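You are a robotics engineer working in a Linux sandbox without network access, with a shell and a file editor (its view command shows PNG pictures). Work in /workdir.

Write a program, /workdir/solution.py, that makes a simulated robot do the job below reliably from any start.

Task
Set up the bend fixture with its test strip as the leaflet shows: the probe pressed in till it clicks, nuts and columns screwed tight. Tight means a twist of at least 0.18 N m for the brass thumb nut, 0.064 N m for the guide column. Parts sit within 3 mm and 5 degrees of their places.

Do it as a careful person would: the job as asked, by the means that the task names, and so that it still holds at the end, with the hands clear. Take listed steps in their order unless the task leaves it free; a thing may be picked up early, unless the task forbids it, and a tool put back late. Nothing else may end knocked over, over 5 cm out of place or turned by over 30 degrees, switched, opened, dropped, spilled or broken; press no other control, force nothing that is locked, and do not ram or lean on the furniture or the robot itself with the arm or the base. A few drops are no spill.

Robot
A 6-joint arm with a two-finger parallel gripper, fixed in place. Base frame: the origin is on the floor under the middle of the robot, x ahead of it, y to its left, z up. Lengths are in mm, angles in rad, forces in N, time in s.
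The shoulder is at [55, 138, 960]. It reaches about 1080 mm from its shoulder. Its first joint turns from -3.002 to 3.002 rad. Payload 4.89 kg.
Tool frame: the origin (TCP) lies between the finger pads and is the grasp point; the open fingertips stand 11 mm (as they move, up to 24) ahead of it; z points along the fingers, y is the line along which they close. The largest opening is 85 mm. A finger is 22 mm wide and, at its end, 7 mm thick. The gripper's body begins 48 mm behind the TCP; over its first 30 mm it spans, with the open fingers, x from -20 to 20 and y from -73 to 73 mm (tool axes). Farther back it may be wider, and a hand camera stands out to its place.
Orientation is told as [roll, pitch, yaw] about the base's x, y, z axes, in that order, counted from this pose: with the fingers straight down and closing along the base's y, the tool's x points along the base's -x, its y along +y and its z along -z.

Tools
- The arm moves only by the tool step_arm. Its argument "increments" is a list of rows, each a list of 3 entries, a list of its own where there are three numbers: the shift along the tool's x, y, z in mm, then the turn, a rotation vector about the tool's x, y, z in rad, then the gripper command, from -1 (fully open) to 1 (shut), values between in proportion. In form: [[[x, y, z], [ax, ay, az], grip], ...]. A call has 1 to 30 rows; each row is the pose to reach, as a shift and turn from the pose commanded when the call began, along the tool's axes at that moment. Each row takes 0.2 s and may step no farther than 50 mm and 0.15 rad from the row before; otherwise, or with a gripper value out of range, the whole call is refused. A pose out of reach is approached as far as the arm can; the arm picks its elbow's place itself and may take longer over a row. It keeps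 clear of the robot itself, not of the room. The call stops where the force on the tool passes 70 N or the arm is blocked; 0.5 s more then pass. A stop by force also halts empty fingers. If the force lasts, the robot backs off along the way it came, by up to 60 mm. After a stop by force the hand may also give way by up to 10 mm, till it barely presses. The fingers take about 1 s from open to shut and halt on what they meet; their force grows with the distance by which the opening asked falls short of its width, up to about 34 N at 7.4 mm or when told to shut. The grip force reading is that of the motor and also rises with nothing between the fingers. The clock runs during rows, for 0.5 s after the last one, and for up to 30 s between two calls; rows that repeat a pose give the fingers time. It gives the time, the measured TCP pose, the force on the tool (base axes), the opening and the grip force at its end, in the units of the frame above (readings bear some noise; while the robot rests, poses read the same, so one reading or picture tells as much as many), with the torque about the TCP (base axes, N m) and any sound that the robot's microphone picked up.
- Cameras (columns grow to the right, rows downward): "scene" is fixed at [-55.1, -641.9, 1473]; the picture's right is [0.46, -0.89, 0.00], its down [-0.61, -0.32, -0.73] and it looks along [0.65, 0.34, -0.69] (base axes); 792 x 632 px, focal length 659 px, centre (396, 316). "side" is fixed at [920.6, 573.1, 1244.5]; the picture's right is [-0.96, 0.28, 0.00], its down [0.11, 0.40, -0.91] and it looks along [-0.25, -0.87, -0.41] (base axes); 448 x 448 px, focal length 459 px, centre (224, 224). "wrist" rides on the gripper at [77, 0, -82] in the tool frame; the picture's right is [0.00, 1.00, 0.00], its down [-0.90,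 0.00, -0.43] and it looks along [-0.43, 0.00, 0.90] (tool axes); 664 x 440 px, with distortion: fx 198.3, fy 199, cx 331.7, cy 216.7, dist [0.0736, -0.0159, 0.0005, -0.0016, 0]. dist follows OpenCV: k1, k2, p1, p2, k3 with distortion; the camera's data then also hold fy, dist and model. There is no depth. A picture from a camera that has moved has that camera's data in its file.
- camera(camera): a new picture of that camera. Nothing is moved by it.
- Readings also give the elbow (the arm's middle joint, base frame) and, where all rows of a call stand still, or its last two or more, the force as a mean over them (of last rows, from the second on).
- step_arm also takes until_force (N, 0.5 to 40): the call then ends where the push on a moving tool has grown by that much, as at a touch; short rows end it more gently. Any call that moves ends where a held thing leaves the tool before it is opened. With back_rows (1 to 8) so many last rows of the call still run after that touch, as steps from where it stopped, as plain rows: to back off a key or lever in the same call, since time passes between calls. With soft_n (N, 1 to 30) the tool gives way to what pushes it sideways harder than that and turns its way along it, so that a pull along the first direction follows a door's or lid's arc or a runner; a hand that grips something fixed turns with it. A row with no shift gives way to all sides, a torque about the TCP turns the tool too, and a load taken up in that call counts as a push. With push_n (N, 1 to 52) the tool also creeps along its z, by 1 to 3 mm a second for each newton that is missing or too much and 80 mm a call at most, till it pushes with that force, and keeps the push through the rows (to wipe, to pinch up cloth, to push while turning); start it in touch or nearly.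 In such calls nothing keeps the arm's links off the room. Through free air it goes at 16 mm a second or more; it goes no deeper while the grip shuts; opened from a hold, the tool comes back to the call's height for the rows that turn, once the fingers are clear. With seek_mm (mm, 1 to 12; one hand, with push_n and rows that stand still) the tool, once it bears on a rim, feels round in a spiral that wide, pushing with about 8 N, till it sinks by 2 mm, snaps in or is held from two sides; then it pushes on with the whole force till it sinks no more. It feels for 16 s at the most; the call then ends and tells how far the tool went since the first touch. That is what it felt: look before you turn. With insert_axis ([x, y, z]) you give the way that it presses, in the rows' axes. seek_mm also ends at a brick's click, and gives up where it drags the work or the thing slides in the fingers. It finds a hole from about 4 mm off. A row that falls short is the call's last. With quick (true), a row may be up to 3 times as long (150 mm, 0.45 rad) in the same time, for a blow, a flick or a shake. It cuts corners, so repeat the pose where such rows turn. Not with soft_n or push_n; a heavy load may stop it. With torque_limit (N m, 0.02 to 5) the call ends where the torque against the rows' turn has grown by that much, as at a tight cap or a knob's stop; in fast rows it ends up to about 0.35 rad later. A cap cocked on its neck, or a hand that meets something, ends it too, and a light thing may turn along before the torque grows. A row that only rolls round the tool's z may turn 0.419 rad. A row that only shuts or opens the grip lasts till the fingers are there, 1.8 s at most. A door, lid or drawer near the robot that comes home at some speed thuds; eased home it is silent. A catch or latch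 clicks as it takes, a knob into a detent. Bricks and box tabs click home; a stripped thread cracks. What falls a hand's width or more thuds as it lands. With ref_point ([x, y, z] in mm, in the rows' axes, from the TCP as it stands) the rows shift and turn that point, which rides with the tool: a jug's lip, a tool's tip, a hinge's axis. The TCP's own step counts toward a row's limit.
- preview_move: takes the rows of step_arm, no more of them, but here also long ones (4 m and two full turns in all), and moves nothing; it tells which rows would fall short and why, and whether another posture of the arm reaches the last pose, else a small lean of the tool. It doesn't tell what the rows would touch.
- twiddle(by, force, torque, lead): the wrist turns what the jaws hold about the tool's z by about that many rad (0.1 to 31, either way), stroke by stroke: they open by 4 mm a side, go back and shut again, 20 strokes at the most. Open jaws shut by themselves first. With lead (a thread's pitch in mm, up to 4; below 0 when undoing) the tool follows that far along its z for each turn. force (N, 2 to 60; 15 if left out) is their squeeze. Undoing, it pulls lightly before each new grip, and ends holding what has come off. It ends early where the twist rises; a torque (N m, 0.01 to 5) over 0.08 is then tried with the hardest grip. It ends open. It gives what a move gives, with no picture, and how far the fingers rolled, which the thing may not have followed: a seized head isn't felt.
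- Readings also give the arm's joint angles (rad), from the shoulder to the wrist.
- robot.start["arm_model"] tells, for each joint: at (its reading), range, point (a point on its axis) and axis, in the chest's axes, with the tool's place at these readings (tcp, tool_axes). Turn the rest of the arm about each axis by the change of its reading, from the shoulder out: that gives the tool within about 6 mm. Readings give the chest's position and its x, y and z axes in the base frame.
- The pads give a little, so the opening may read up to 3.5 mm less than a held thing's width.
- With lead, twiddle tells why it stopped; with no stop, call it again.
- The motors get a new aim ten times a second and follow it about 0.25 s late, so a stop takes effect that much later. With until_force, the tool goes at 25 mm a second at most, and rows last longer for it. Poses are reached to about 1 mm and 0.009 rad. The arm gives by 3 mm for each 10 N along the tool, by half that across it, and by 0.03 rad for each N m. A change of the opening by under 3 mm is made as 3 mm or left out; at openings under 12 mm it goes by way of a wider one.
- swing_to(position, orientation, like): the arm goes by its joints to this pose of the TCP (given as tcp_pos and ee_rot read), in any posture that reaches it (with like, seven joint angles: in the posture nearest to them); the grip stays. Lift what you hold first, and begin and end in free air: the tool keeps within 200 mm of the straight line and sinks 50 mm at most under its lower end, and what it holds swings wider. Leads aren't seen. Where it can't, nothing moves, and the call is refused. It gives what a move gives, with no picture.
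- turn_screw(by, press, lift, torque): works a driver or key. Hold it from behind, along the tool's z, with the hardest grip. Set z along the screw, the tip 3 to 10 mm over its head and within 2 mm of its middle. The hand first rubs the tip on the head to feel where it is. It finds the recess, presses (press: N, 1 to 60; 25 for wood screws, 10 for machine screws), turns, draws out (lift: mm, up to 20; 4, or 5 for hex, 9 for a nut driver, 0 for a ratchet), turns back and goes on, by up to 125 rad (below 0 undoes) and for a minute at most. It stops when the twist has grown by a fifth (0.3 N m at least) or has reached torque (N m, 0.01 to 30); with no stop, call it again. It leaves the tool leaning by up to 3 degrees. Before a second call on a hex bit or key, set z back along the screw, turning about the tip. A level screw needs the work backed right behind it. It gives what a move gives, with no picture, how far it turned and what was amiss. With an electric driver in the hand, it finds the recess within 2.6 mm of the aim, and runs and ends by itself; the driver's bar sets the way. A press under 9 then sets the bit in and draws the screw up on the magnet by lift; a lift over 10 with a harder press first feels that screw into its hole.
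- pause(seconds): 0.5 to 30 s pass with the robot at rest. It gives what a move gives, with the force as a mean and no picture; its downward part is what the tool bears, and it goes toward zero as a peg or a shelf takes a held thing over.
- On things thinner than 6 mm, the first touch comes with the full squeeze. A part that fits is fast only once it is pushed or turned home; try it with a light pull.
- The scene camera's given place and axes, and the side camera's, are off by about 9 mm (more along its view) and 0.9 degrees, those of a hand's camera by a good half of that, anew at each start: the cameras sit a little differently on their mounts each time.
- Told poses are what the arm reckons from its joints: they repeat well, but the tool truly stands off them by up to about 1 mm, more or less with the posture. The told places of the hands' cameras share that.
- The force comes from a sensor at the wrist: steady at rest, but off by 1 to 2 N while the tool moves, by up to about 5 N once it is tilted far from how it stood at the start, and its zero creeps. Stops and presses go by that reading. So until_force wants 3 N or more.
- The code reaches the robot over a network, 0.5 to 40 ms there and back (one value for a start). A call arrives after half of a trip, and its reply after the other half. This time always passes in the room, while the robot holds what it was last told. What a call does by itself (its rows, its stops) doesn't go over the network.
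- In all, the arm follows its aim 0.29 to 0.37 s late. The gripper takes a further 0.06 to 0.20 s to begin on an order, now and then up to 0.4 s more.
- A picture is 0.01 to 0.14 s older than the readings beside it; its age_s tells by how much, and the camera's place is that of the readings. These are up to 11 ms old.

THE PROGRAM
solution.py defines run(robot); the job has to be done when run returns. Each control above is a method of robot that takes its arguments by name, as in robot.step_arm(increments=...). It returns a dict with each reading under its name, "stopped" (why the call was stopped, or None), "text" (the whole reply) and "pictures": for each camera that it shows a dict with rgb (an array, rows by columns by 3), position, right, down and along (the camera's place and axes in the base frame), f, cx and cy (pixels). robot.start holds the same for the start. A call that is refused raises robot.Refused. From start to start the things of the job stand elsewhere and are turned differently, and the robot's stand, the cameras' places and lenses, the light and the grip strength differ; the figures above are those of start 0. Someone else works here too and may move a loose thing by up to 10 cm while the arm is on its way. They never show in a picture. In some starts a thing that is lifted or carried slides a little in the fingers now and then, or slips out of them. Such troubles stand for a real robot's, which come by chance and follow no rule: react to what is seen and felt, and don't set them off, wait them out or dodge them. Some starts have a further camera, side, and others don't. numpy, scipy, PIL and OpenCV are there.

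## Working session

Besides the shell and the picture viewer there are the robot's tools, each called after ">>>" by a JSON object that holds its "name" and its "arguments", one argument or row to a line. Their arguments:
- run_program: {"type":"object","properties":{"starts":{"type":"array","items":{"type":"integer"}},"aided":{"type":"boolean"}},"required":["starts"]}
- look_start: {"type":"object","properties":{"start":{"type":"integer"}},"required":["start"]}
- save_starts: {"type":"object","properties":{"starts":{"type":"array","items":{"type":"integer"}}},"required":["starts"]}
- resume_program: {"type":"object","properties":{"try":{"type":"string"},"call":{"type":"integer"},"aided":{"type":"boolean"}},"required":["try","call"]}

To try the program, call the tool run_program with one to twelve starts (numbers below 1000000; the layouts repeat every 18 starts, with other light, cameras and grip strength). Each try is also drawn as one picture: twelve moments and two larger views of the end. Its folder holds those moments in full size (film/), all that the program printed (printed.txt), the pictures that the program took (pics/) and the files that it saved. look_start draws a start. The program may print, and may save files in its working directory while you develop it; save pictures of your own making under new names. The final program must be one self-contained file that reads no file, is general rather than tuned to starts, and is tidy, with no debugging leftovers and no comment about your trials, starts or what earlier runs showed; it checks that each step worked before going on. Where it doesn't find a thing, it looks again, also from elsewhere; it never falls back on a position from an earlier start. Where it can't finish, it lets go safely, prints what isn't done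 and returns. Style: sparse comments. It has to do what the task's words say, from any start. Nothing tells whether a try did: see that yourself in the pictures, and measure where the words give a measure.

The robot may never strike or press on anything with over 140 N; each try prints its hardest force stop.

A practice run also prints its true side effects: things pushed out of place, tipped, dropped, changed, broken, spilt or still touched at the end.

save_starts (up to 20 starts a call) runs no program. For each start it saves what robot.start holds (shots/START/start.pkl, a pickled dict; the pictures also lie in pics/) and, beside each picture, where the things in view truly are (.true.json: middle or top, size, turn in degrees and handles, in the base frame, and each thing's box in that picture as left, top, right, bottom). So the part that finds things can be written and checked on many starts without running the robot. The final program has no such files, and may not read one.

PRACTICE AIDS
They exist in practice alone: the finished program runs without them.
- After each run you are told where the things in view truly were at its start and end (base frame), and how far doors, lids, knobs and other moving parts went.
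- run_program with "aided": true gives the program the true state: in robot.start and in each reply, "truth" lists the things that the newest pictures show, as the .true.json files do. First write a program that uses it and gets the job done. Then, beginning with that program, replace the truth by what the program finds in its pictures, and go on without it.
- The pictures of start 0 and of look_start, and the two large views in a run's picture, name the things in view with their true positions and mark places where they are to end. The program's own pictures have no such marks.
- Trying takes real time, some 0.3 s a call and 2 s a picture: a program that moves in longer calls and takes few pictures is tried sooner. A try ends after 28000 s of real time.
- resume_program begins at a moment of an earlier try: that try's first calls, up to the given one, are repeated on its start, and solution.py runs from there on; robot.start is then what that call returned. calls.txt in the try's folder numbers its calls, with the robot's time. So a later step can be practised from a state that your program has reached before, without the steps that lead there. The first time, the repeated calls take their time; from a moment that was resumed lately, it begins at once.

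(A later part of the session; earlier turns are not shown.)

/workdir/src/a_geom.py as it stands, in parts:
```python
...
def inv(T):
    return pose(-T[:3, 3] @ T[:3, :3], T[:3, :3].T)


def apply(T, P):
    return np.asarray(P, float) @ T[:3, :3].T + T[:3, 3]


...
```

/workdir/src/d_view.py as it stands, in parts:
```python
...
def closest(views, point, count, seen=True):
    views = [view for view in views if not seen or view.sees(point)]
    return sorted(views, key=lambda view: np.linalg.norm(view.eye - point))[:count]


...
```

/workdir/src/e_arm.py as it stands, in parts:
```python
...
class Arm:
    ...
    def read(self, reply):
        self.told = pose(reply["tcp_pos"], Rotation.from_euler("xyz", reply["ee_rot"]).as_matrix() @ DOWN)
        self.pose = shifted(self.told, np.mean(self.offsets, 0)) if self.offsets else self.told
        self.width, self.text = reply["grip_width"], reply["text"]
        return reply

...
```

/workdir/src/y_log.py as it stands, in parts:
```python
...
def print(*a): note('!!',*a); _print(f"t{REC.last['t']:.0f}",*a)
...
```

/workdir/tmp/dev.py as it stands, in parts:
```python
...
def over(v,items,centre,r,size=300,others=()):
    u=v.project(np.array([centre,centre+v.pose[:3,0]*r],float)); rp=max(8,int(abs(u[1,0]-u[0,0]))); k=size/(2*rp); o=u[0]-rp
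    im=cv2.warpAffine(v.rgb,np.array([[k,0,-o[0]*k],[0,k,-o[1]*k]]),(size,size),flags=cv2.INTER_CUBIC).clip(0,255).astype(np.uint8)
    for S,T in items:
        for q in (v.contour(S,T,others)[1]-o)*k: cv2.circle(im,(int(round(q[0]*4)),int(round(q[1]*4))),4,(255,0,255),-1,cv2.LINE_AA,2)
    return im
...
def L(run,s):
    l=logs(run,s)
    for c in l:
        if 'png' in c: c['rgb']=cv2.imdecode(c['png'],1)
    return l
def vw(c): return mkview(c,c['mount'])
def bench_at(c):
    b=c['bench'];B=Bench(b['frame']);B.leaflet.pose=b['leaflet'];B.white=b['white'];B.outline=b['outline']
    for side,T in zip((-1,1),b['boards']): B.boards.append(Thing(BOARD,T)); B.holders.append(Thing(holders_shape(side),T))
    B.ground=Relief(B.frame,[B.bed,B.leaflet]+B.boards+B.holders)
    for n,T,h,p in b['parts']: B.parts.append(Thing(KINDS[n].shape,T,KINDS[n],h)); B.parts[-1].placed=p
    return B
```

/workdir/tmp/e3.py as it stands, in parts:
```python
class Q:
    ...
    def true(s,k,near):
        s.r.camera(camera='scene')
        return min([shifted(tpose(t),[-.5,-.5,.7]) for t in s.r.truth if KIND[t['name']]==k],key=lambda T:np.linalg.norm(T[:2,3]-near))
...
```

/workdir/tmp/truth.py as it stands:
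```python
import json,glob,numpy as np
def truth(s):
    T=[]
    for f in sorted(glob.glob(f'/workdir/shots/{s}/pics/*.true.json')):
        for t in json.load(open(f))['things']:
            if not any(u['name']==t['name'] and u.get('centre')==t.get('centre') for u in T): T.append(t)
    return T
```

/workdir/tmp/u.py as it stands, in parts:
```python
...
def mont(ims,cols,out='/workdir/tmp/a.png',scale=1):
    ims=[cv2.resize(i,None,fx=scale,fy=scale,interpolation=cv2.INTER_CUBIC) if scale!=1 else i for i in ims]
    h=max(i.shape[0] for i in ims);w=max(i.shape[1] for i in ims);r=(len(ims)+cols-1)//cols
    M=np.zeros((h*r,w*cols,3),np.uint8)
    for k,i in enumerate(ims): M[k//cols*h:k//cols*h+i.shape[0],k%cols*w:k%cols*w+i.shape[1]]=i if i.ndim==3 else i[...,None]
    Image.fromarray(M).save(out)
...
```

```bash
cd /workdir; for s in 28 22; do echo "=== $s"; awk '/== STEP washer/{f=1} f' runs/014_start$s/notes.txt | head -48 | cut -c1-330; done
```

```text
=== 28
116 t195 == STEP washer 1
120 t200 inspect washer 0.82 0 0.6mm 0.0deg
120 t200 move 0.6 True 0 0 33
122 t204 hover 0.82 0.76 0.0mm 0.0deg
127 t209 width 19.5 off [0.63 0.5  0.26]
130 t213 hold 0.75 0.0 [ 0.03 -0.04 -0.07] 0.1
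130 t213 drift [-0.03  0.35 -0.05]
      #133 t217.8 step_arm {'until_force': 5.0} p[450.4, -311.6, 794.1] F[1.5, -0.4, 0.4] M[0.06, 0.13, -0.02] w19.5 stopped in row 14: the force on the tool changed by as much as was asked; the commanded pose now lies on the row's line, as far along as the tool got
133 t218 touch 0.4
139 t224 verify washer 0.25 0.25 [-0.38 -0.98  0.05] 0.0
139 t224 == STEP washer -1
143 t229 inspect washer 0.65 0 0.4mm 0.0deg
143 t229 move 0.5 True 0 0 33
145 t231 hover 0.65 0.46 0.1mm 0.0deg
150 t236 width 19.5 off [ 0.39  0.47 -0.42]
153 t240 hold 0.49 0.01 [ 0.19  0.05 -0.2 ] 0.6
153 t240 drift [-0.09  0.15  0.26]
      #156 t245.3 step_arm {'until_force': 5.0} p[588.1, -174.3, 801.8] F[-1.3, 0.3, 5.7] M[0.09, 0.05, -0.03] w7.1 stopped in row 14: the force on the tool passed its limit at 199 N (the readings are from after the stop)
156 t245 touch 7.1
      #157 t251.0 step_arm {'push_n': 8, 'seek_mm': 3} p[587.8, -174.1, 801.6] F[1.19, -1.21, 8.34] M[0.03, 0.0, 0.02] w7.1 the tool went since the first touch: [-0.2, 0.1, -0.1] | stopped in row 3: it sank and bears again, or is held from two sides
157 t251 seek 6.9
      #158 t256.0 step_arm {'push_n': 8, 'seek_mm': 3} p[587.6, -174.1, 801.5] F[-0.89, -0.48, 7.98] M[0.11, -0.06, -0.01] w7.1 the tool went since the first touch: [-0.2, 0.0, -0.1] | stopped in row 3: it sank and bears again, or is held from two sides
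158 t256 seek 6.8
      #159 t262.1 step_arm {'push_n': 20, 'seek_mm': 3} p[587.2, -173.9, 800.7] F[-0.55, -1.13, 8.81] M[0.12, -0.08, -0.03] w7.1 the tool went since the first touch: [-0.4, 0.3, -0.7] | stopped in row 3: it sank and bears again, or is held from two sides
159 t262 seek 6.0
159 t262 !! Trying again: the washer did not go in.
      #160 t263.6 step_arm {'until_force': 30} p[587.9, -174.1, 820.5] F[0.0, -0.1, 0.0] M[0.03, -0.03, -0.03] w0.0 stopped in row 4: the held thing left the tool
162 t266 hold 0.0 0.0 [-0. -0. -0.] -0.0
      #165 t270.1 step_arm {'until_force': 5.0} p[604.4, -329.8, 764.3] F[0.7, -0.8, 0.7] M[0.11, 0.07, -0.03] w0.0 stopped in row 5: the force on the tool changed by as much as was asked; the commanded pose now lies on the row's line, as far along as the tool got
171 t275 inspect washer 0.01 0 1.4mm 3.0deg
209 t320 survey 15 missing ['washer']
239 t364 survey 15 missing ['washer']
267 t410 survey 14 missing ['washer']
267 t410 !! Trying again: no washer was found.
296 t457 survey 14 missing ['washer']
324 t500 survey 14 missing ['washer']
354 t545 survey 15 missing ['washer']
384 t590 survey 15 missing ['washer']
384 t590 !! Trying again: no washer was found.
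415 t639 survey 15 missing ['washer']
445 t685 survey 15 missing ['washer']
475 t731 survey 15 missing ['washer']
505 t777 survey 15 missing ['washer']
505 t777 !! Trying again: no washer was found.
536 t826 survey 15 missing ['washer']
566 t874 survey 15 missing ['washer']
596 t920 survey 15 missing ['washer']
626 t968 survey 15 missing ['washer']
=== 22
118 t223 == STEP washer 1
122 t228 inspect washer 0.86 0 0.3mm 0.1deg
122 t228 move 0.6 True 0 0 33
124 t232 hover 0.86 0.81 0.1mm 0.0deg
129 t238 width 20.0 off [ 0.74 -0.43  0.11]
132 t242 hold 0.83 0.03 [ 0.34 -0.06 -0.32] -0.1
132 t242 drift [-0.08  0.06  0.23]
      #133 t242.3 step_arm {} p[697.2, -347.8, 819.9] F[-0.1, 0.1, 0.2] M[-0.03, 0.0, 0.01] w0.0 stopped in row 1: the held thing left the tool
      #135 t245.1 step_arm {'until_force': 5.0} p[696.7, -346.7, 809.3] F[0.2, 0.3, 0.7] M[-0.08, -0.02, 0.01] w0.0 stopped in row 7: the force on the tool changed by as much as was asked; the commanded pose now lies on the row's line, as far along as the tool got
135 t245 touch 14.9
135 t245 !! Trying again: the washer did not go in.
141 t251 inspect washer 0.2 0 15.0mm 18.8deg
153 t267 inspect washer 0.8 0 0.5mm 0.0deg
153 t267 move 0.9 True 0 0 33
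155 t269 hover 0.8 0.76 0.2mm 0.0deg
160 t274 width 20.0 off [-0.05 -0.21  0.45]
163 t280 hold 0.78 0.01 [ 0.35  0.01 -0.33] 0.4
163 t280 drift [ 0.05 -0.07  0.35]
      #166 t284.9 step_arm {'until_force': 5.0} p[700.9, -350.9, 797.3] F[0.9, -0.2, 0.0] M[-0.05, 0.13, 0.05] w7.6 stopped in row 13: the force on the tool changed by as much as was asked; the commanded pose now lies on the row's line, as far along as the tool got
166 t285 touch 3.1
      #167 t291.7 step_arm {'push_n': 8, 'seek_mm': 3} p[701.0, -350.9, 797.2] F[0.69, 1.02, 7.31] M[-0.11, 0.1, -0.01] w7.6 the tool went since the first touch: [0.2, 0.0, -0.2] | stopped in row 3: it sank and bears again, or is held from two sides
167 t292 seek 3.0
      #168 t296.6 step_arm {'push_n': 8, 'seek_mm': 3} p[700.7, -350.8, 797.1] F[-0.48, 0.74, 6.75] M[-0.08, -0.04, 0.02] w7.6 the tool went since the first touch: [-0.3, 0.1, -0.1] | stopped in row 3: it sank and bears again, or is held from two sides
168 t297 seek 2.9
      #169 t313.9 step_arm {'push_n': 20, 'seek_mm': 3} p[701.3, -351.4, 796.6] F[-0.5, 0.0, 7.68] M[0.12, 0.02, -0.02] w7.6 the tool went since the first touch: [0.6, -0.8, -0.6]
169 t314 seek 2.4
175 t321 verify washer 0.55 0.55 [-0.68  0.53  0.62] 0.2
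175 t321 == STEP washer -1
205 t355 survey 15 missing ['washer']
235 t403 survey 15 missing ['washer']
265 t449 survey 15 missing ['washer']
295 t493 survey 15 missing ['washer']
295 t493 !! Trying again: no washer was found.
326 t540 survey 15 missing ['washer']
356 t586 survey 15 missing ['washer']
386 t633 survey 15 missing ['washer']
416 t678 survey 15 missing ['washer']
416 t678 !! Trying again: no washer was found.
447 t726 survey 15 missing ['washer', 'nut']
477 t772 survey 15 missing ['washer']
507 t818 survey 15 missing ['washer']
537 t863 survey 15 missing ['washer']
537 t863 !! Trying again: no washer was found.
568 t913 survey 15 missing ['washer']
598 t960 survey 15 missing []
602 t982 inspect washer 0.09 0 4.8mm 35.0deg
640 t1027 survey 15 missing ['washer']
640 t1027 !! Trying again: no washer was found.
```

```bash
cd /workdir; cat tmp/u.py | head -40; sed -n 143,152p runs/014_start30/calls.txt | cut -c1-300; cat > tmp/w1.py <<'E'
exec(open('/workdir/tmp/dev.py').read())
ims=[]
for s in (30,21,20):
    l=L(14,s)
    cs=[c for c in l if c['tag'] in('inspect washer','pick washer','grip washer')][:4]
    P=[c for c in cs if 'part' in c][-1]['part']
    for c in cs:
        v=vw(c); ims.append(over(v,[],P[:3,3],32,380))
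        print(s,c['tag'],c['read']['force'],c['read']['grip_width'],(inv(P)@v.tool)[:3,3], apply(inv(c['bench']['frame']),P[:3,3]))
mont(ims,4)
E
python3 tmp/w1.py
```

```text
import pickle,numpy as np,json,cv2
from PIL import Image
def start(s): return pickle.load(open(f'/workdir/shots/{s}/start.pkl','rb'))
def ray(c,u,v):
    if c.get('dist') is not None:
        K=np.array([[c['f'],0,c['cx']],[0,c['fy'],c['cy']],[0,0,1]])
        x,y=cv2.undistortPointsIter(np.array([[[u,v]]],float),K,np.array(c['dist'],float),None,None,(3,50,1e-9))[0,0]
    else: x,y=(u-c['cx'])/c['f'],(v-c['cy'])/c['f']
    d=x*np.array(c['right'])+y*np.array(c['down'])+np.array(c['along'])
    return np.array(c['position'],float),d/np.linalg.norm(d)
def onz(c,u,v,z):
    o,d=ray(c,u,v); return o+d*(z-o[2])/d[2]
def tri(rs):
    A=sum(np.eye(3)-np.outer(d,d) for o,d in rs); b=sum((np.eye(3)-np.outer(d,d))@o for o,d in rs)
    return np.linalg.solve(A,b)
def mont(ims,cols,out='/workdir/tmp/a.png',scale=1):
    ims=[cv2.resize(i,None,fx=scale,fy=scale,interpolation=cv2.INTER_CUBIC) if scale!=1 else i for i in ims]
    h=max(i.shape[0] for i in ims);w=max(i.shape[1] for i in ims);r=(len(ims)+cols-1)//cols
    M=np.zeros((h*r,w*cols,3),np.uint8)
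    for k,i in enumerate(ims): M[k//cols*h:k//cols*h+i.shape[0],k%cols*w:k%cols*w+i.shape[1]]=i if i.ndim==3 else i[...,None]
    Image.fromarray(M).save(out)
def log(run):
    import glob
    return pickle.load(open(glob.glob(f'/workdir/runs/{run:03d}_*/**/log.pkl',recursive=True)[0],'rb'))
def proj(c,P):
    P=np.atleast_2d(P)-c['position']; X=P@np.array([c['right'],c['down'],c['along']]).T
    K=np.array([[c['f'],0,c['cx']],[0,c.get('fy',c['f']),c['cy']],[0,0,1]])
    return cv2.projectPoints(X.astype(float),np.zeros(3),np.zeros(3),K,np.array(c.get('dist',np.zeros(5)),float))[0][:,0]
def crop(im,u,v,r):
    return cv2.getRectSubPix(im,(2*r,2*r),(int(u)-.5,int(v)-.5))
def logs(run,s):
    return pickle.load(open(f'/workdir/runs/{run:03d}_start{s}/log.pkl','rb'))
143 225.7 s camera
144 226.6 s step_arm
145 227.5 s step_arm
146 229.6 s step_arm
147 231.3 s step_arm
148 231.3 s camera
149 233.1 s step_arm
150 234.6 s step_arm
151 236.7 s step_arm
152 236.8 s camera
30 inspect washer [-0.2, 0.2, 0.4] 55.0 [-79.61   6.08  80.02] [238.68 -76.17  14.31]
30 inspect washer [-0.1, -0.3, 0.4] 55.0 [ 0.77 21.97 82.7 ] [238.68 -76.17  14.31]
30 pick washer [0.1, 0.1, -0.4] 32.8 [-0.47 -0.26 54.01] [238.68 -76.17  14.31]
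30 grip washer [-0.4, 1.6, 6.5] 0.0 [-0.12 -0.33 26.65] [238.68 -76.17  14.31]
21 inspect washer [0.6, 0.8, -0.1] 54.3 [ -3.16 -37.17  79.36] [238.68 -76.83  14.68]
21 inspect washer [1.0, 0.1, -0.7] 54.3 [80.38 -8.67 80.78] [238.68 -76.83  14.68]
21 pick washer [-0.3, -0.4, -0.7] 32.4 [ 0.1  -0.17 53.31] [238.68 -76.83  14.68]
21 grip washer [0.4, 3.4, 6.0] 0.0 [-1.13  0.38 26.38] [238.68 -76.83  14.68]
20 inspect washer [0.3, 0.1, 0.2] 54.4 [ -5.51 -36.74  82.16] [239.86 -74.53  14.06]
20 inspect washer [0.6, 0.3, 0.6] 54.4 [81.56 -7.9  80.71] [239.86 -74.53  14.06]
20 pick washer [0.4, 0.3, 0.4] 33.6 [-0.82  0.03 53.53] [239.86 -74.53  14.06]
20 grip washer [0.4, 0.0, 0.7] 19.2 [-0.12  0.55 23.07] [239.86 -74.53  14.06]
```

View /workdir/tmp/a.png

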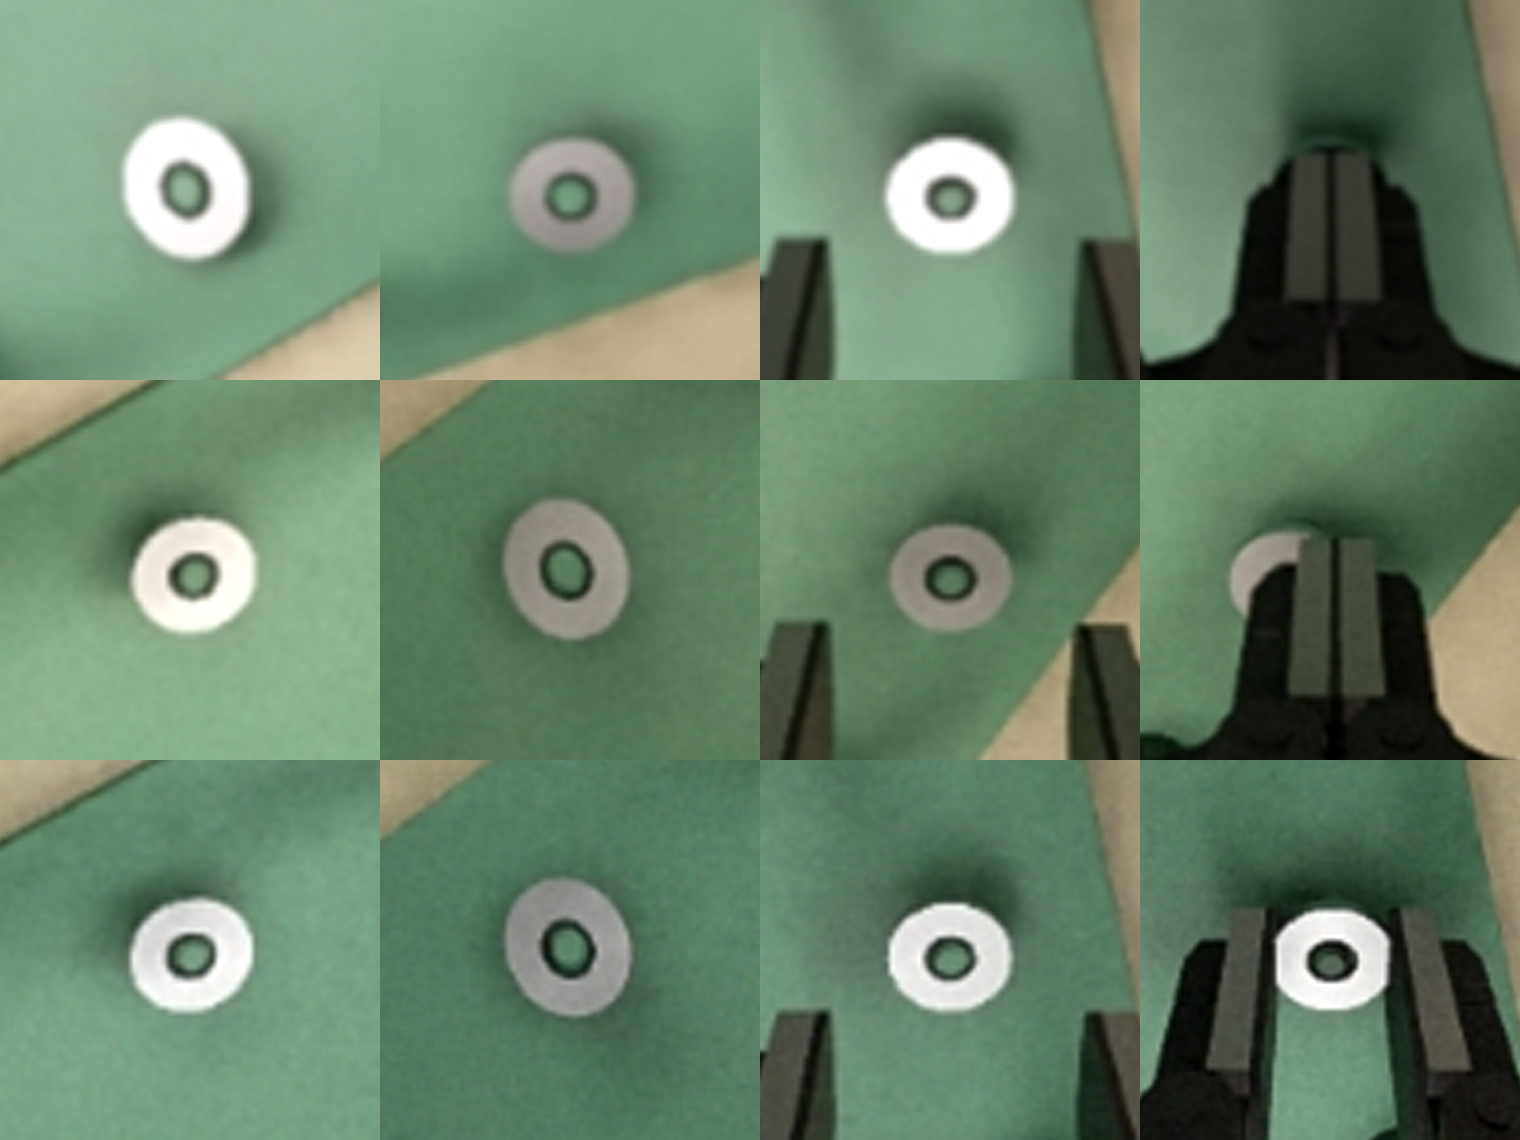

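```bash
cd /workdir; for s in 20 31 34; do echo "=== $s"; grep -E " (verify|seek|touch|press) " runs/014_start$s/notes.txt | grep -v '#' | cut -d' ' -f3- | tr '\n' ';' | sed 's/;touch/\ntouch/g; s/  */ /g' ; echo; done; grep -h " hold " runs/014_start*/notes.txt | awk '{print $4,$5}' | sort -k2 -n | tail -8 | tr '\n' ';'; grep -h " hover " runs/014_start*/notes.txt | awk '{print $5/$4,$4,$5,$6,$7}' | sort -n | head -6
```

```text
=== 20
touch 5.9;press 30 -1.4;verify probe 0.68 0.68 [-0.86 0.54 -0. ] 1.0
touch -0.4;verify block 0.73 0.73 [-1.19 -0.22 -0.23] 0.6
touch 0.4;verify block 0.74 0.74 [ 0.36 -0.09 -0.21] 1.4
touch 0.4;verify washer 0.48 0.48 [-0.04 -0.05 0.38] 0.1
touch 0.8;verify washer 0.42 0.42 [-0.23 -0.14 0.25] 0.1
touch 0.8;verify nut 0.66 0.66 [-0.69 -0.31 0.15] 0.2
touch 3.8;seek 0.8;verify nut 0.66 0.66 [0.85 0.06 0.59] 0.3
touch 0.5;verify roller 0.64 0.64 [-0.26 0.81 0.2 ] 0.8
touch 0.5;verify roller 0.66 0.66 [ 0.18 0.25 -0.1 ] 0.4
touch 6.5;seek -0.2;verify pin 0.83 0.83 [-0.56 0.16 -0.27] 0.2
touch 0.0;verify pin 0.77 0.77 [ 0.51 -0.15 -0.13] 0.2
touch 0.1;verify strip 0.75 0.75 [ 0.61 1.2 -0.37] 0.5
touch 0.1;verify column 0.75 0.75 [ 0.1 -0.65 0.84] 0.2
touch -0.4;verify column 0.63 0.63 [ 0.14 -0.17 -0.21] 0.4
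touch 0.3;verify head 0.67 0.67 [ 0.25 -0.64 -0.18] 0.9
touch 0.0;verify bush 0.75 0.75 [ 0.14 -0.11 0.66] 0.3
touch 0.1;verify bush 0.74 0.74 [-0.04 -0.06 0.75] 0.2
touch 0.0;verify pad 0.68 0.68 [ 0.35 0.19 -0.23] 0.2;
=== 31
touch 7.3;press 30 -0.7;verify probe 0.69 0.69 [1.7 1.57 0.13] 1.3
touch -1.0;verify block 0.75 0.75 [-0.46 -0.12 -0.3 ] 0.2
touch 24.7;seek 0.8;verify block 0.77 0.77 [1.72 0.05 0. ] 0.8
touch 0.4;verify washer 0.51 0.51 [-0.29 -0.46 0.44] 0.1
touch 0.5;verify washer 0.56 0.56 [-0.07 0.05 0.34] 0.1
touch 3.8;seek -0.1;verify nut 0.72 0.72 [-0.58 0.38 -0.21] 0.1
touch 0.3;verify nut 0.7 0.7 [ 0.7 -0.39 0.73] 0.1
touch 0.1;verify roller 0.67 0.67 [ 0.75 0.28 -0.49] 0.4
touch 2.9;seek -0.3;verify roller 0.7 0.7 [ 0.92 -1. -0.25] 0.2
touch 6.8;seek -1.2;verify pin 0.87 0.87 [-0.05 0.22 -0.11] 0.2
touch 7.6;seek -0.1;verify pin 0.78 0.78 [-0.29 -0.24 -0.17] 0.1
touch -0.2;verify strip 0.86 0.86 [ 0.98 -0.26 -0.56] 0.9
touch -0.2;verify column 0.81 0.81 [-0.03 -0.31 0.31] 0.1
touch -0.6;verify column 0.74 0.74 [-0.03 -0.08 -0.27] 0.3
touch 0.0;verify head 0.74 0.74 [-0.62 -0.83 -0.13] 1.0
touch 0.3;verify bush 0.8 0.8 [0.26 0.04 0.46] 0.6
touch 0.5;verify bush 0.8 0.8 [-0.16 0.01 0.26] 0.2
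touch 0.6;verify pad 0.76 0.76 [-0.23 0.44 -0.43] 0.2;
=== 34
touch 8.7;press 30 -1.9;verify probe 0.61 0.61 [-0.18 -0.78 -0.18] 1.4
touch -0.3;verify block 0.71 0.71 [-0.5 0.25 -0.01] 1.0
touch 0.5;verify block 0.65 0.65 [-0.04 0.15 -0.6 ] 1.0
touch 0.6;verify washer 0.37 0.37 [-0.47 0.43 0.67] 0.2
touch 0.1;verify washer 0.37 0.37 [-0.09 0.1 0.06] 0.1
touch 2.0;verify nut 0.64 0.64 [-1.12 0.05 0.51] 0.4
touch 0.6;verify nut 0.66 0.66 [ 0.6 -0.17 0.09] 0.3
touch -0.1;verify roller 0.57 0.57 [ 0.38 0.83 -0.82] 0.6
touch -0.2;verify roller 0.6 0.6 [ 0.18 -0.31 -0.17] 0.9
touch 7.7;seek -0.4;verify pin 0.84 0.84 [-0.74 -0.34 0.24] 0.3
touch -0.5;verify pin 0.75 0.75 [-0.23 -0.23 -0.15] 0.2
touch -0.3;verify strip 0.84 0.84 [-0.67 -0.27 -0.46] 0.2
touch 0.3;verify column 0.76 0.76 [-0.27 -0.07 -0.15] 0.1
touch -0.1;verify column 0.61 0.61 [-0.36 0. -0.54] 0.1
touch 0.4;verify head 0.61 0.61 [0.17 0.09 0.09] 0.8
touch 14.7;seek -1.2;verify bush 0.78 0.78 [-0.35 -0.19 -0.23] 0.8
touch 0.3;verify bush 0.73 0.73 [-0.58 0.18 0.3 ] 0.1
touch 0.3;verify pad 0.68 0.68 [-0.07 -0.24 -0.51] 0.1;
0.73 0.09;0.61 0.1;0.47 0.11;0.73 0.12;0.72 0.16;0.85 0.16;0.8 0.17;0.7 0.2;0.37931 0.58 0.22 0.1mm 0.2deg
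0.68 0.5 0.34 0.1mm 0.1deg
0.7 0.5 0.35 0.2mm 0.1deg
0.707692 0.65 0.46 0.1mm 0.0deg
0.72549 0.51 0.37 0.5mm 0.7deg
0.728395 0.81 0.59 0.0mm 0.0deg
```

```bash
cd /workdir; ls runs/014_start31 runs/014_start31/film | head -40; ls runs | tail -5; for f in runs/014_start31/*.txt runs/014_start31/*.json; do echo $f; wc $f; done
```

```text
runs/014_start31:
calls.txt
film
film.png
log.pkl
notes.txt
pics
printed.txt
solution.py

runs/014_start31/film:
00_0s.png
01_25s.png
02_96s.png
03_123s.png
04_160s.png
05_203s.png
06_286s.png
07_448s.png
08_643s.png
09_795s.png
10_1186s.png
11_1316s.png
014_start28
014_start30
014_start31
014_start33
014_start34
runs/014_start31/calls.txt
  546  2184 11110 runs/014_start31/calls.txt
runs/014_start31/notes.txt
  219  2890 15874 runs/014_start31/notes.txt
runs/014_start31/printed.txt
 1  7 34 runs/014_start31/printed.txt
runs/014_start31/*.jsonwc: 'runs/014_start31/*.json': No such file or directory
```

```bash
cd /workdir; cat > tmp/chk.py <<'E'
import sys,glob,pickle,numpy as np
np.set_printoptions(suppress=True,precision=1,linewidth=200)
KIND={'bend fixture bed':'bed','support block':'block','thick washer':'washer','support roller':'roller','stop pin':'pin','bronze bush':'bush','brass test strip':'strip','loading head':'head','load pad':'pad','deflection probe':'probe','brass thumb nut':'nut','guide column':'column'}
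for d in sorted(glob.glob(f'/workdir/runs/{int(sys.argv[1]):03d}_*')):
    if len(sys.argv)>2 and d.split('start')[1] not in sys.argv[2:]: continue
    l=pickle.load(open(d+'/log.pkl','rb'))
    t=l[-1]['truth']; t=t if isinstance(t,list) else t['things']
    bed=[x for x in t if 'bed' in x['name']][0]; a=np.radians(bed['yaw']); R=np.array([[np.cos(a),-np.sin(a),0],[np.sin(a),np.cos(a),0],[0,0,1]])
    print(d, bed)
    print('; '.join(f"{KIND.get(x['name'],x['name'])} {(np.array(x['centre'])-bed['centre'])@R} {(x['yaw']-bed['yaw']+45)%90-45:.1f} {x['tilt']}" for x in t))
E
python3 tmp/chk.py 14 20 31 34
```

```text
/workdir/runs/014_start20 {'name': 'bend fixture bed', 'centre': [626.0, -208.0, 763.0], 'size': [250.0, 132.0, 46.0], 'yaw': -135.0, 'tilt': 0, 'foot_top_z': [740.0, 786.0]}
bed [0. 0. 0.] 0.0 0; block [70.7 -0.  12. ] 0.0 0; washer [-97.6   0.    8. ] -31.0 0; roller [45.3  1.4 26. ] -1.0 0; pin [-70.7   0.   25. ] -16.0 0; bush [  0.7 -48.8  66. ] -15.0 0; block [-70.7   0.   12. ] 0.0 0; washer [97.6 -0.   8. ] 16.0 0; roller [-44.5   0.7  26. ] 1.0 18; pin [69.3 -0.  25. ] 15.0 0; bush [ 0.  49.5 66. ] 30.0 0; strip [ 1.4  1.4 34. ] 0.0 0; head [ 0.  0. 52.] 0.0 0; pad [ 0.  0. 69.] 9.0 0; probe [0. 0. 9.] 30.0 0; nut [-96.2   0.   20. ] -26.0 0
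/workdir/runs/014_start31 {'name': 'bend fixture bed', 'centre': [767.0, -279.0, 763.0], 'size': [250.0, 132.0, 46.0], 'yaw': -135.0, 'tilt': 0, 'foot_top_z': [740.0, 786.0]}
bed [0. 0. 0.] 0.0 0; block [70.7 -0.  12. ] 0.0 0; washer [-97.6   1.4   8. ] 36.0 0; roller [46.   0.7 26. ] -1.0 0; pin [-69.3   0.   25. ] -17.0 0; bush [ -0.  -48.1  66. ] -16.0 0; block [-70.    0.7  12. ] -1.0 0; washer [97.6 -0.   8. ] 29.0 0; roller [-43.1  -0.7  26. ] -1.0 144; pin [70.7 -0.  25. ] 19.0 0; bush [ 0.  49.5 66. ] 30.0 0; strip [ 0.7  0.7 34. ] 0.0 0; head [-0.7  0.7 52. ] 0.0 0; pad [-0.7  0.7 69. ] 24.0 0; probe [ 0.  0. 10.] 13.0 0; nut [-96.9   0.7  20. ] -13.0 0
/workdir/runs/014_start34 {'name': 'bend fixture bed', 'centre': [626.0, -279.0, 763.0], 'size': [250.0, 132.0, 46.0], 'yaw': -135.0, 'tilt': 0, 'foot_top_z': [740.0, 786.0]}
bed [0. 0. 0.] 0.0 0; block [-70.7   0.   12. ] 1.0 0; washer [-97.6   0.    8. ] -28.0 0; roller [-45.3   0.   26. ] 1.0 126; pin [-70.7   0.   25. ] -14.0 0; bush [ -0.  -49.5  66. ] -30.0 0; block [70.7 -0.  12. ] 1.0 0; washer [97.6 -0.   8. ] 42.0 0; roller [46.7 -0.  26. ] 1.0 0; pin [70.7 -0.  25. ] 22.0 0; bush [ 0.7 48.8 66. ] 30.0 0; strip [-0.  -1.4 34. ] 0.0 0; head [ 0.7 -0.7 52. ] 0.0 0; pad [ 0.7 -0.7 69. ] 11.0 0; probe [ 0.  0. 10.] 1.0 0; nut [-96.9  -0.7  20. ] -15.0 0
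```

```bash
cd /workdir; ls shots/0/pics start0/pics; python3 -c "
import json
d=json.load(open('shots/0/pics/000_scene.true.json'))
t=d if isinstance(d,list) else d
print(type(t)); 
for x in (t if isinstance(t,list) else t.get('things')): print(x)
" | cut -c1-220
```

```text
shots/0/pics:
000_scene.json
000_scene.png
000_scene.true.json
000_side.json
000_side.png
000_side.true.json
000_wrist.json
000_wrist.png
000_wrist.true.json

start0/pics:
000_scene.json
000_scene.png
000_side.json
000_side.png
000_wrist.json
000_wrist.png
<class 'dict'>
{'name': 'bend fixture bed', 'centre': [661.0, -315.0, 763.0], 'size': [250.0, 132.0, 46.0], 'yaw': -135.0, 'tilt': 0, 'foot_top_z': [740.0, 786.0], 'box': [361, 245, 490, 370]}
{'name': 'support block', 'centre': [985.0, -219.0, 759.0], 'size': [81.0, 40.0, 30.0], 'yaw': -110.0, 'tilt': 7, 'foot_top_z': [740.0, 779.0], 'box': [426, 168, 469, 205]}
{'name': 'thick washer', 'centre': [775.0, -75.0, 755.0], 'size': [20.0, 19.0, 3.0], 'yaw': -141.0, 'tilt': 0, 'foot_top_z': [754.0, 757.0], 'box': [326, 221, 336, 229]}
{'name': 'support roller', 'centre': [850.0, -273.0, 749.0], 'size': [18.0, 54.0, 18.0], 'yaw': -129.0, 'tilt': 0, 'foot_top_z': [740.0, 758.0], 'box': [429, 226, 460, 242]}
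{'name': 'stop pin', 'centre': [813.0, -121.0, 778.0], 'size': [12.0, 12.0, 55.0], 'yaw': -141.0, 'tilt': 0, 'foot_top_z': [751.0, 806.0], 'box': [358, 196, 366, 221]}
{'name': 'bronze bush', 'centre': [857.0, -84.0, 760.0], 'size': [30.0, 30.0, 26.0], 'yaw': -141.0, 'tilt': 0, 'foot_top_z': [747.0, 773.0], 'box': [349, 192, 365, 206]}
{'name': 'support block', 'centre': [287.0, -445.0, 761.0], 'size': [81.0, 40.0, 30.0], 'yaw': 60.0, 'tilt': 0, 'foot_top_z': [746.0, 776.0], 'box': [354, 489, 418, 560]}
{'name': 'thick washer', 'centre': [438.0, -430.0, 755.0], 'size': [20.0, 19.0, 3.0], 'yaw': -135.0, 'tilt': 0, 'foot_top_z': [754.0, 757.0], 'box': [420, 418, 435, 432]}
{'name': 'support roller', 'centre': [309.0, -544.0, 752.0], 'size': [18.0, 54.0, 18.0], 'yaw': 142.0, 'tilt': 7, 'foot_top_z': [740.0, 764.0], 'box': [451, 517, 486, 566]}
{'name': 'stop pin', 'centre': [481.0, -472.0, 778.0], 'size': [12.0, 12.0, 55.0], 'yaw': -135.0, 'tilt': 0, 'foot_top_z': [751.0, 806.0], 'box': [464, 387, 475, 415]}
{'name': 'bronze bush', 'centre': [440.0, -513.0, 760.0], 'size': [30.0, 30.0, 26.0], 'yaw': -135.0, 'tilt': 0, 'foot_top_z': [747.0, 773.0], 'box': [474, 429, 498, 454]}
{'name': 'brass test strip', 'centre': [929.0, -135.0, 756.0], 'size': [124.0, 38.0, 5.0], 'yaw': -141.0, 'tilt': 0, 'foot_top_z': [754.0, 759.0], 'box': [381, 173, 414, 211]}
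{'name': 'loading head', 'centre': [442.0, -674.0, 758.0], 'size': [36.0, 132.0, 30.0], 'yaw': 49.0, 'tilt': 12, 'foot_top_z': [739.0, 776.0], 'box': [554, 458, 665, 526]}
{'name': 'load pad', 'centre': [607.0, -541.0, 752.0], 'size': [26.0, 26.0, 25.0], 'yaw': 158.0, 'tilt': 0, 'foot_top_z': [740.0, 765.0], 'box': [536, 359, 555, 377]}
{'name': 'deflection probe', 'centre': [1000.0, -60.0, 750.0], 'size': [20.0, 20.0, 44.0], 'yaw': 35.0, 'tilt': 90, 'foot_top_z': [740.0, 760.0], 'box': [375, 161, 386, 174]}
{'name': 'brass thumb nut', 'centre': [818.0, -39.0, 756.0], 'size': [28.0, 27.0, 21.0], 'yaw': -141.0, 'tilt': 0, 'foot_top_z': [746.0, 767.0], 'box': [319, 200, 334, 215]}
```

View /workdir/runs/014_start31/film.png

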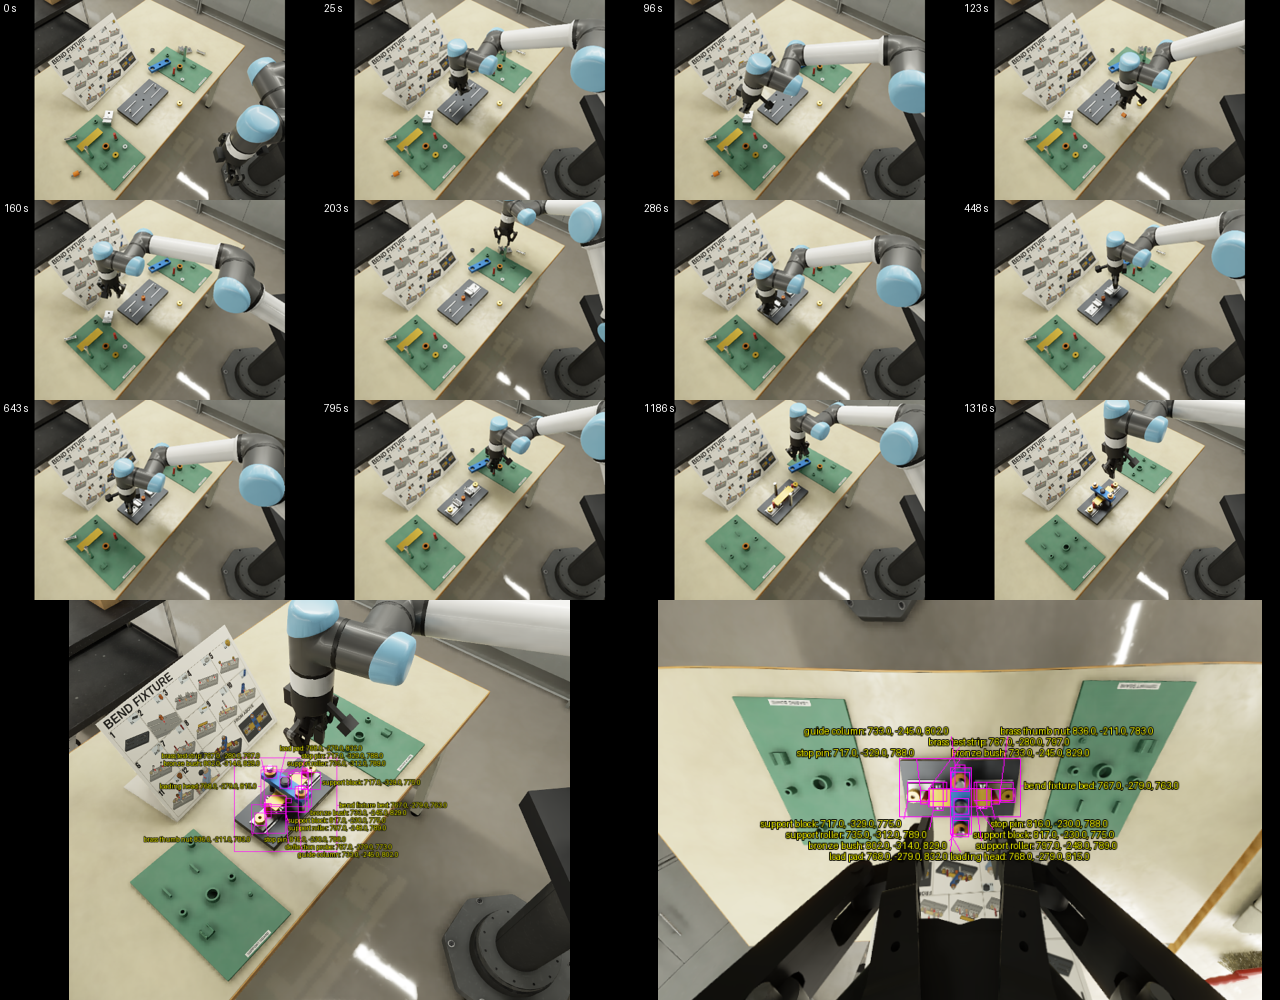

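```bash
cd /workdir; grep -B7 -A12 "stopped on its way" runs/014_start24/notes.txt | head -24 | cut -c1-260; echo; grep -h "passed its limit" runs/014_start*/notes.txt | cut -c1-250; echo; grep -B6 -A3 "passed its limit" runs/014_start18/notes.txt | cut -c1-200 | head -14;  grep -h "twiddle" runs/014_start31/notes.txt | cut -c1-420
```

```text
106 t184 verify block 0.74 0.74 [-0.89 -0.03 -0.59] 0.7
106 t184 == STEP block -1
110 t191 inspect block 0.66 0.29 0.2mm 0.2deg
110 t191 move 0.6 True 0 0 54
112 t196 hover 0.66 0.66 0.1mm 0.3deg
117 t201 width 40.1 off [0.28 0.15 0.06]
      #119 t204.2 step_arm {} p[803.1, 69.1, 853.7] F[-0.3, 0.2, -0.4] M[0.0, -0.01, 0.01] w0.0 stopped in row 8: the held thing left the tool
119 t204 !! Trying again: the arm was stopped on its way.
125 t211 inspect block 0.08 0.06 2.8mm 83.8deg
137 t227 inspect block 0.67 0.36 0.0mm 0.2deg
137 t227 move 1.7 True 10 0 54
139 t230 hover 0.67 0.68 0.3mm 0.8deg
144 t235 width 40.1 off [-0.15  0.15  0.16]
147 t241 hold 0.69 0.02 [ 0.04 -0.04 -0.22] -0.1
147 t241 drift [ 0.01 -0.    0.01]
      #150 t244.9 step_arm {'until_force': 5.0} p[624.5, -210.0, 818.7] F[-0.8, -0.2, -4.3] M[0.0, -0.04, 0.01] w40.1 stopped in row 8: the force on the tool changed by as much as was asked; the commanded pose now lies on the row's line, as far along as the to
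150 t245 touch 23.0
      #151 t263.7 step_arm {'push_n': 8, 'seek_mm': 3} p[624.9, -209.2, 794.5] F[-0.95, -0.08, 2.35] M[-0.14, 0.24, 0.81] w40.5 the tool went since the first touch: [0.2, 0.8, -1.2]
151 t264 seek -1.2
157 t271 verify block 0.71 0.71 [ 0.12 -0.01 -0.54] 0.9

      #85 t147.9 step_arm {'push_n': 30, 'seek_mm': 3} p[666.0, -332.9, 782.7] F[3.8, 0.73, 8.43] M[0.02, 0.21, 0.34] w19.5 the tool went since the first touch: [0.5, -1.6, -8.0] | heard: snap | stopped in row 3: the force on the tool passed its limi
      #156 t245.3 step_arm {'until_force': 5.0} p[588.1, -174.3, 801.8] F[-1.3, 0.3, 5.7] M[0.09, 0.05, -0.03] w7.1 stopped in row 14: the force on the tool passed its limit at 199 N (the readings are from after the stop)

73 t125 hover 0.61 0.63 0.3mm 0.3deg
78 t130 width 19.5 off [-0.69  0.43  0.19]
81 t135 hold 0.6 0.03 [-0.14 -0.1   0.15] -0.2
81 t135 drift [ 0.68 -0.07 -0.1 ]
      #84 t138.9 step_arm {'until_force': 5.0} p[665.6, -331.0, 791.9] F[4.1, -0.1, -0.3] M[0.0, 0.21, 0.3] w19.5 stopped in row 7: the force on the tool changed by as much as was asked; the commanded
84 t139 touch 8.2
      #85 t147.9 step_arm {'push_n': 30, 'seek_mm': 3} p[666.0, -332.9, 782.7] F[3.8, 0.73, 8.43] M[0.02, 0.21, 0.34] w19.5 the tool went since the first touch: [0.5, -1.6, -8.0] | heard: snap | stopp
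85 t148 press 30 -1.0
91 t155 verify probe 0.67 0.67 [0.06 1.06 0.15] 0.6
91 t155 == STEP block 1
      #207 t383.9 twiddle {'by': 25, 'force': 15, 'torque': 0.27, 'lead': 1.25} p[699.6, -347.8, 811.0] F[-0.34, 0.24, 1.18] M[-0.05, -0.06, -0.04] w41.2 fingers rolled: 18.675 | strokes: 7
      #210 t447.5 twiddle {'by': 25, 'force': 15, 'torque': 0.27, 'lead': 1.25} p[699.0, -347.7, 809.6] F[0.31, -0.22, 1.8] M[0.04, 0.03, -0.03] w41.2 fingers rolled: 15.708 | strokes: 6
      #213 t483.8 twiddle {'by': 25, 'force': 15, 'torque': 0.27, 'lead': 1.25} p[699.4, -347.4, 808.3] F[-0.63, 0.47, 0.28] M[-0.06, -0.11, -0.03] w41.2 fingers rolled: 3.543 | strokes: 4 | stopped: the twist at the wrist rose to the torque asked for
      #239 t578.5 twiddle {'by': 25, 'force': 15, 'torque': 0.27, 'lead': 1.25} p[836.4, -210.2, 811.7] F[-0.7, 0.09, 0.76] M[-0.04, -0.09, -0.03] w42.0 fingers rolled: 18.5 | strokes: 7
      #242 t642.9 twiddle {'by': 25, 'force': 15, 'torque': 0.27, 'lead': 1.25} p[837.0, -210.0, 809.3] F[-0.46, 0.44, 0.78] M[-0.06, -0.12, -0.03] w42.0 fingers rolled: 15.708 | strokes: 6
      #245 t679.1 twiddle {'by': 25, 'force': 15, 'torque': 0.27, 'lead': 1.25} p[836.3, -209.9, 809.4] F[-0.48, 0.1, 0.12] M[0.03, -0.06, -0.02] w42.0 fingers rolled: 3.543 | strokes: 4 | stopped: the twist at the wrist rose to the torque asked for
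      #410 t974.5 twiddle {'by': 25, 'force': 15, 'torque': 0.12, 'lead': 1.25} p[802.5, -313.4, 860.7] F[-0.35, -0.13, 0.61] M[-0.02, -0.07, -0.05] w25.2 fingers rolled: 18.326 | strokes: 7
      #413 t1021.1 twiddle {'by': 25, 'force': 15, 'torque': 0.12, 'lead': 1.25} p[802.7, -313.4, 860.3] F[-0.08, -0.06, -0.26] M[-0.01, -0.04, -0.06] w25.2 fingers rolled: 6.685 | strokes: 5 | stopped: the twist at the wrist rose to the torque asked for
      #445 t1124.2 twiddle {'by': 25, 'force': 15, 'torque': 0.12, 'lead': 1.25} p[733.3, -244.3, 860.2] F[-0.47, -0.31, 0.12] M[-0.04, -0.16, -0.05] w25.2 fingers rolled: 18.326 | strokes: 7
      #448 t1177.7 twiddle {'by': 25, 'force': 15, 'torque': 0.12, 'lead': 1.25} p[733.2, -244.2, 860.9] F[-0.55, -0.74, 0.03] M[0.02, -0.16, -0.05] w25.2 fingers rolled: 6.685 | strokes: 6 | stopped: the twist at the wrist rose to the torque asked for
```

```bash
cd /workdir; grep -oh "heard: [a-z ,]*" runs/01[34]_start*/notes.txt | sort | uniq -c; cat > tmp/w2.py <<'E'
exec(open('/workdir/tmp/dev.py').read())
ims=[]
for s in (18,19,22,23):
    l=L(14,s)
    cs=[c for c in l if c['tag']=='survey'][15:30] or l[-8:]
    ws={}
    for c in cs:
        t=c['truth']; t=t if isinstance(t,list) else t['things']
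        for x in t:
            if 'washer' in x['name']: ws[tuple(x['centre'])]=x['tilt']
    B=bench_at(cs[-1]); print(s,[(apply(inv(B.frame),w),t) for w,t in ws.items()],[(apply(inv(B.frame),p.middle),p.placed) for p in B.parts if p.kind.name=='washer'])
    w=max(ws,key=lambda w:min([np.linalg.norm(p.middle-w) for p in B.parts if p.kind.name=='washer']+[999]))
    for v in closest([vw(c) for c in cs],np.array(w),4): ims.append(over(v,[],np.array(w),50,260))
mont(ims,4)
E
python3 tmp/w2.py
```

```text
     22 heard: snap 
18 [(array([96.49, -1.52, 30.23]), 0), (array([247.26, -84.56,  15.23]), 90)] [(array([97.43, -0.74, 31.3 ]), True)]
19 [(array([95.87,  0.17, 30.7 ]), 0), (array([224.79, -74.38,  15.7 ]), 90)] [(array([97.54, -0.01, 31.3 ]), True)]
22 [(array([97.59,  2.81, 30.25]), 0), (array([73.55,  2.76, 30.25]), 180)] [(array([96.85,  0.52, 31.3 ]), True)]
23 [(array([-241.66,  -73.09,   14.94]), 0), (array([244.11, -78.49,   6.94]), 180), (array([243.4 , -79.19,   6.94]), 180)] [(array([-238.2 ,  -74.77,   15.3 ]), False), (array([245.12, -79.94,  13.26]), False)]
```

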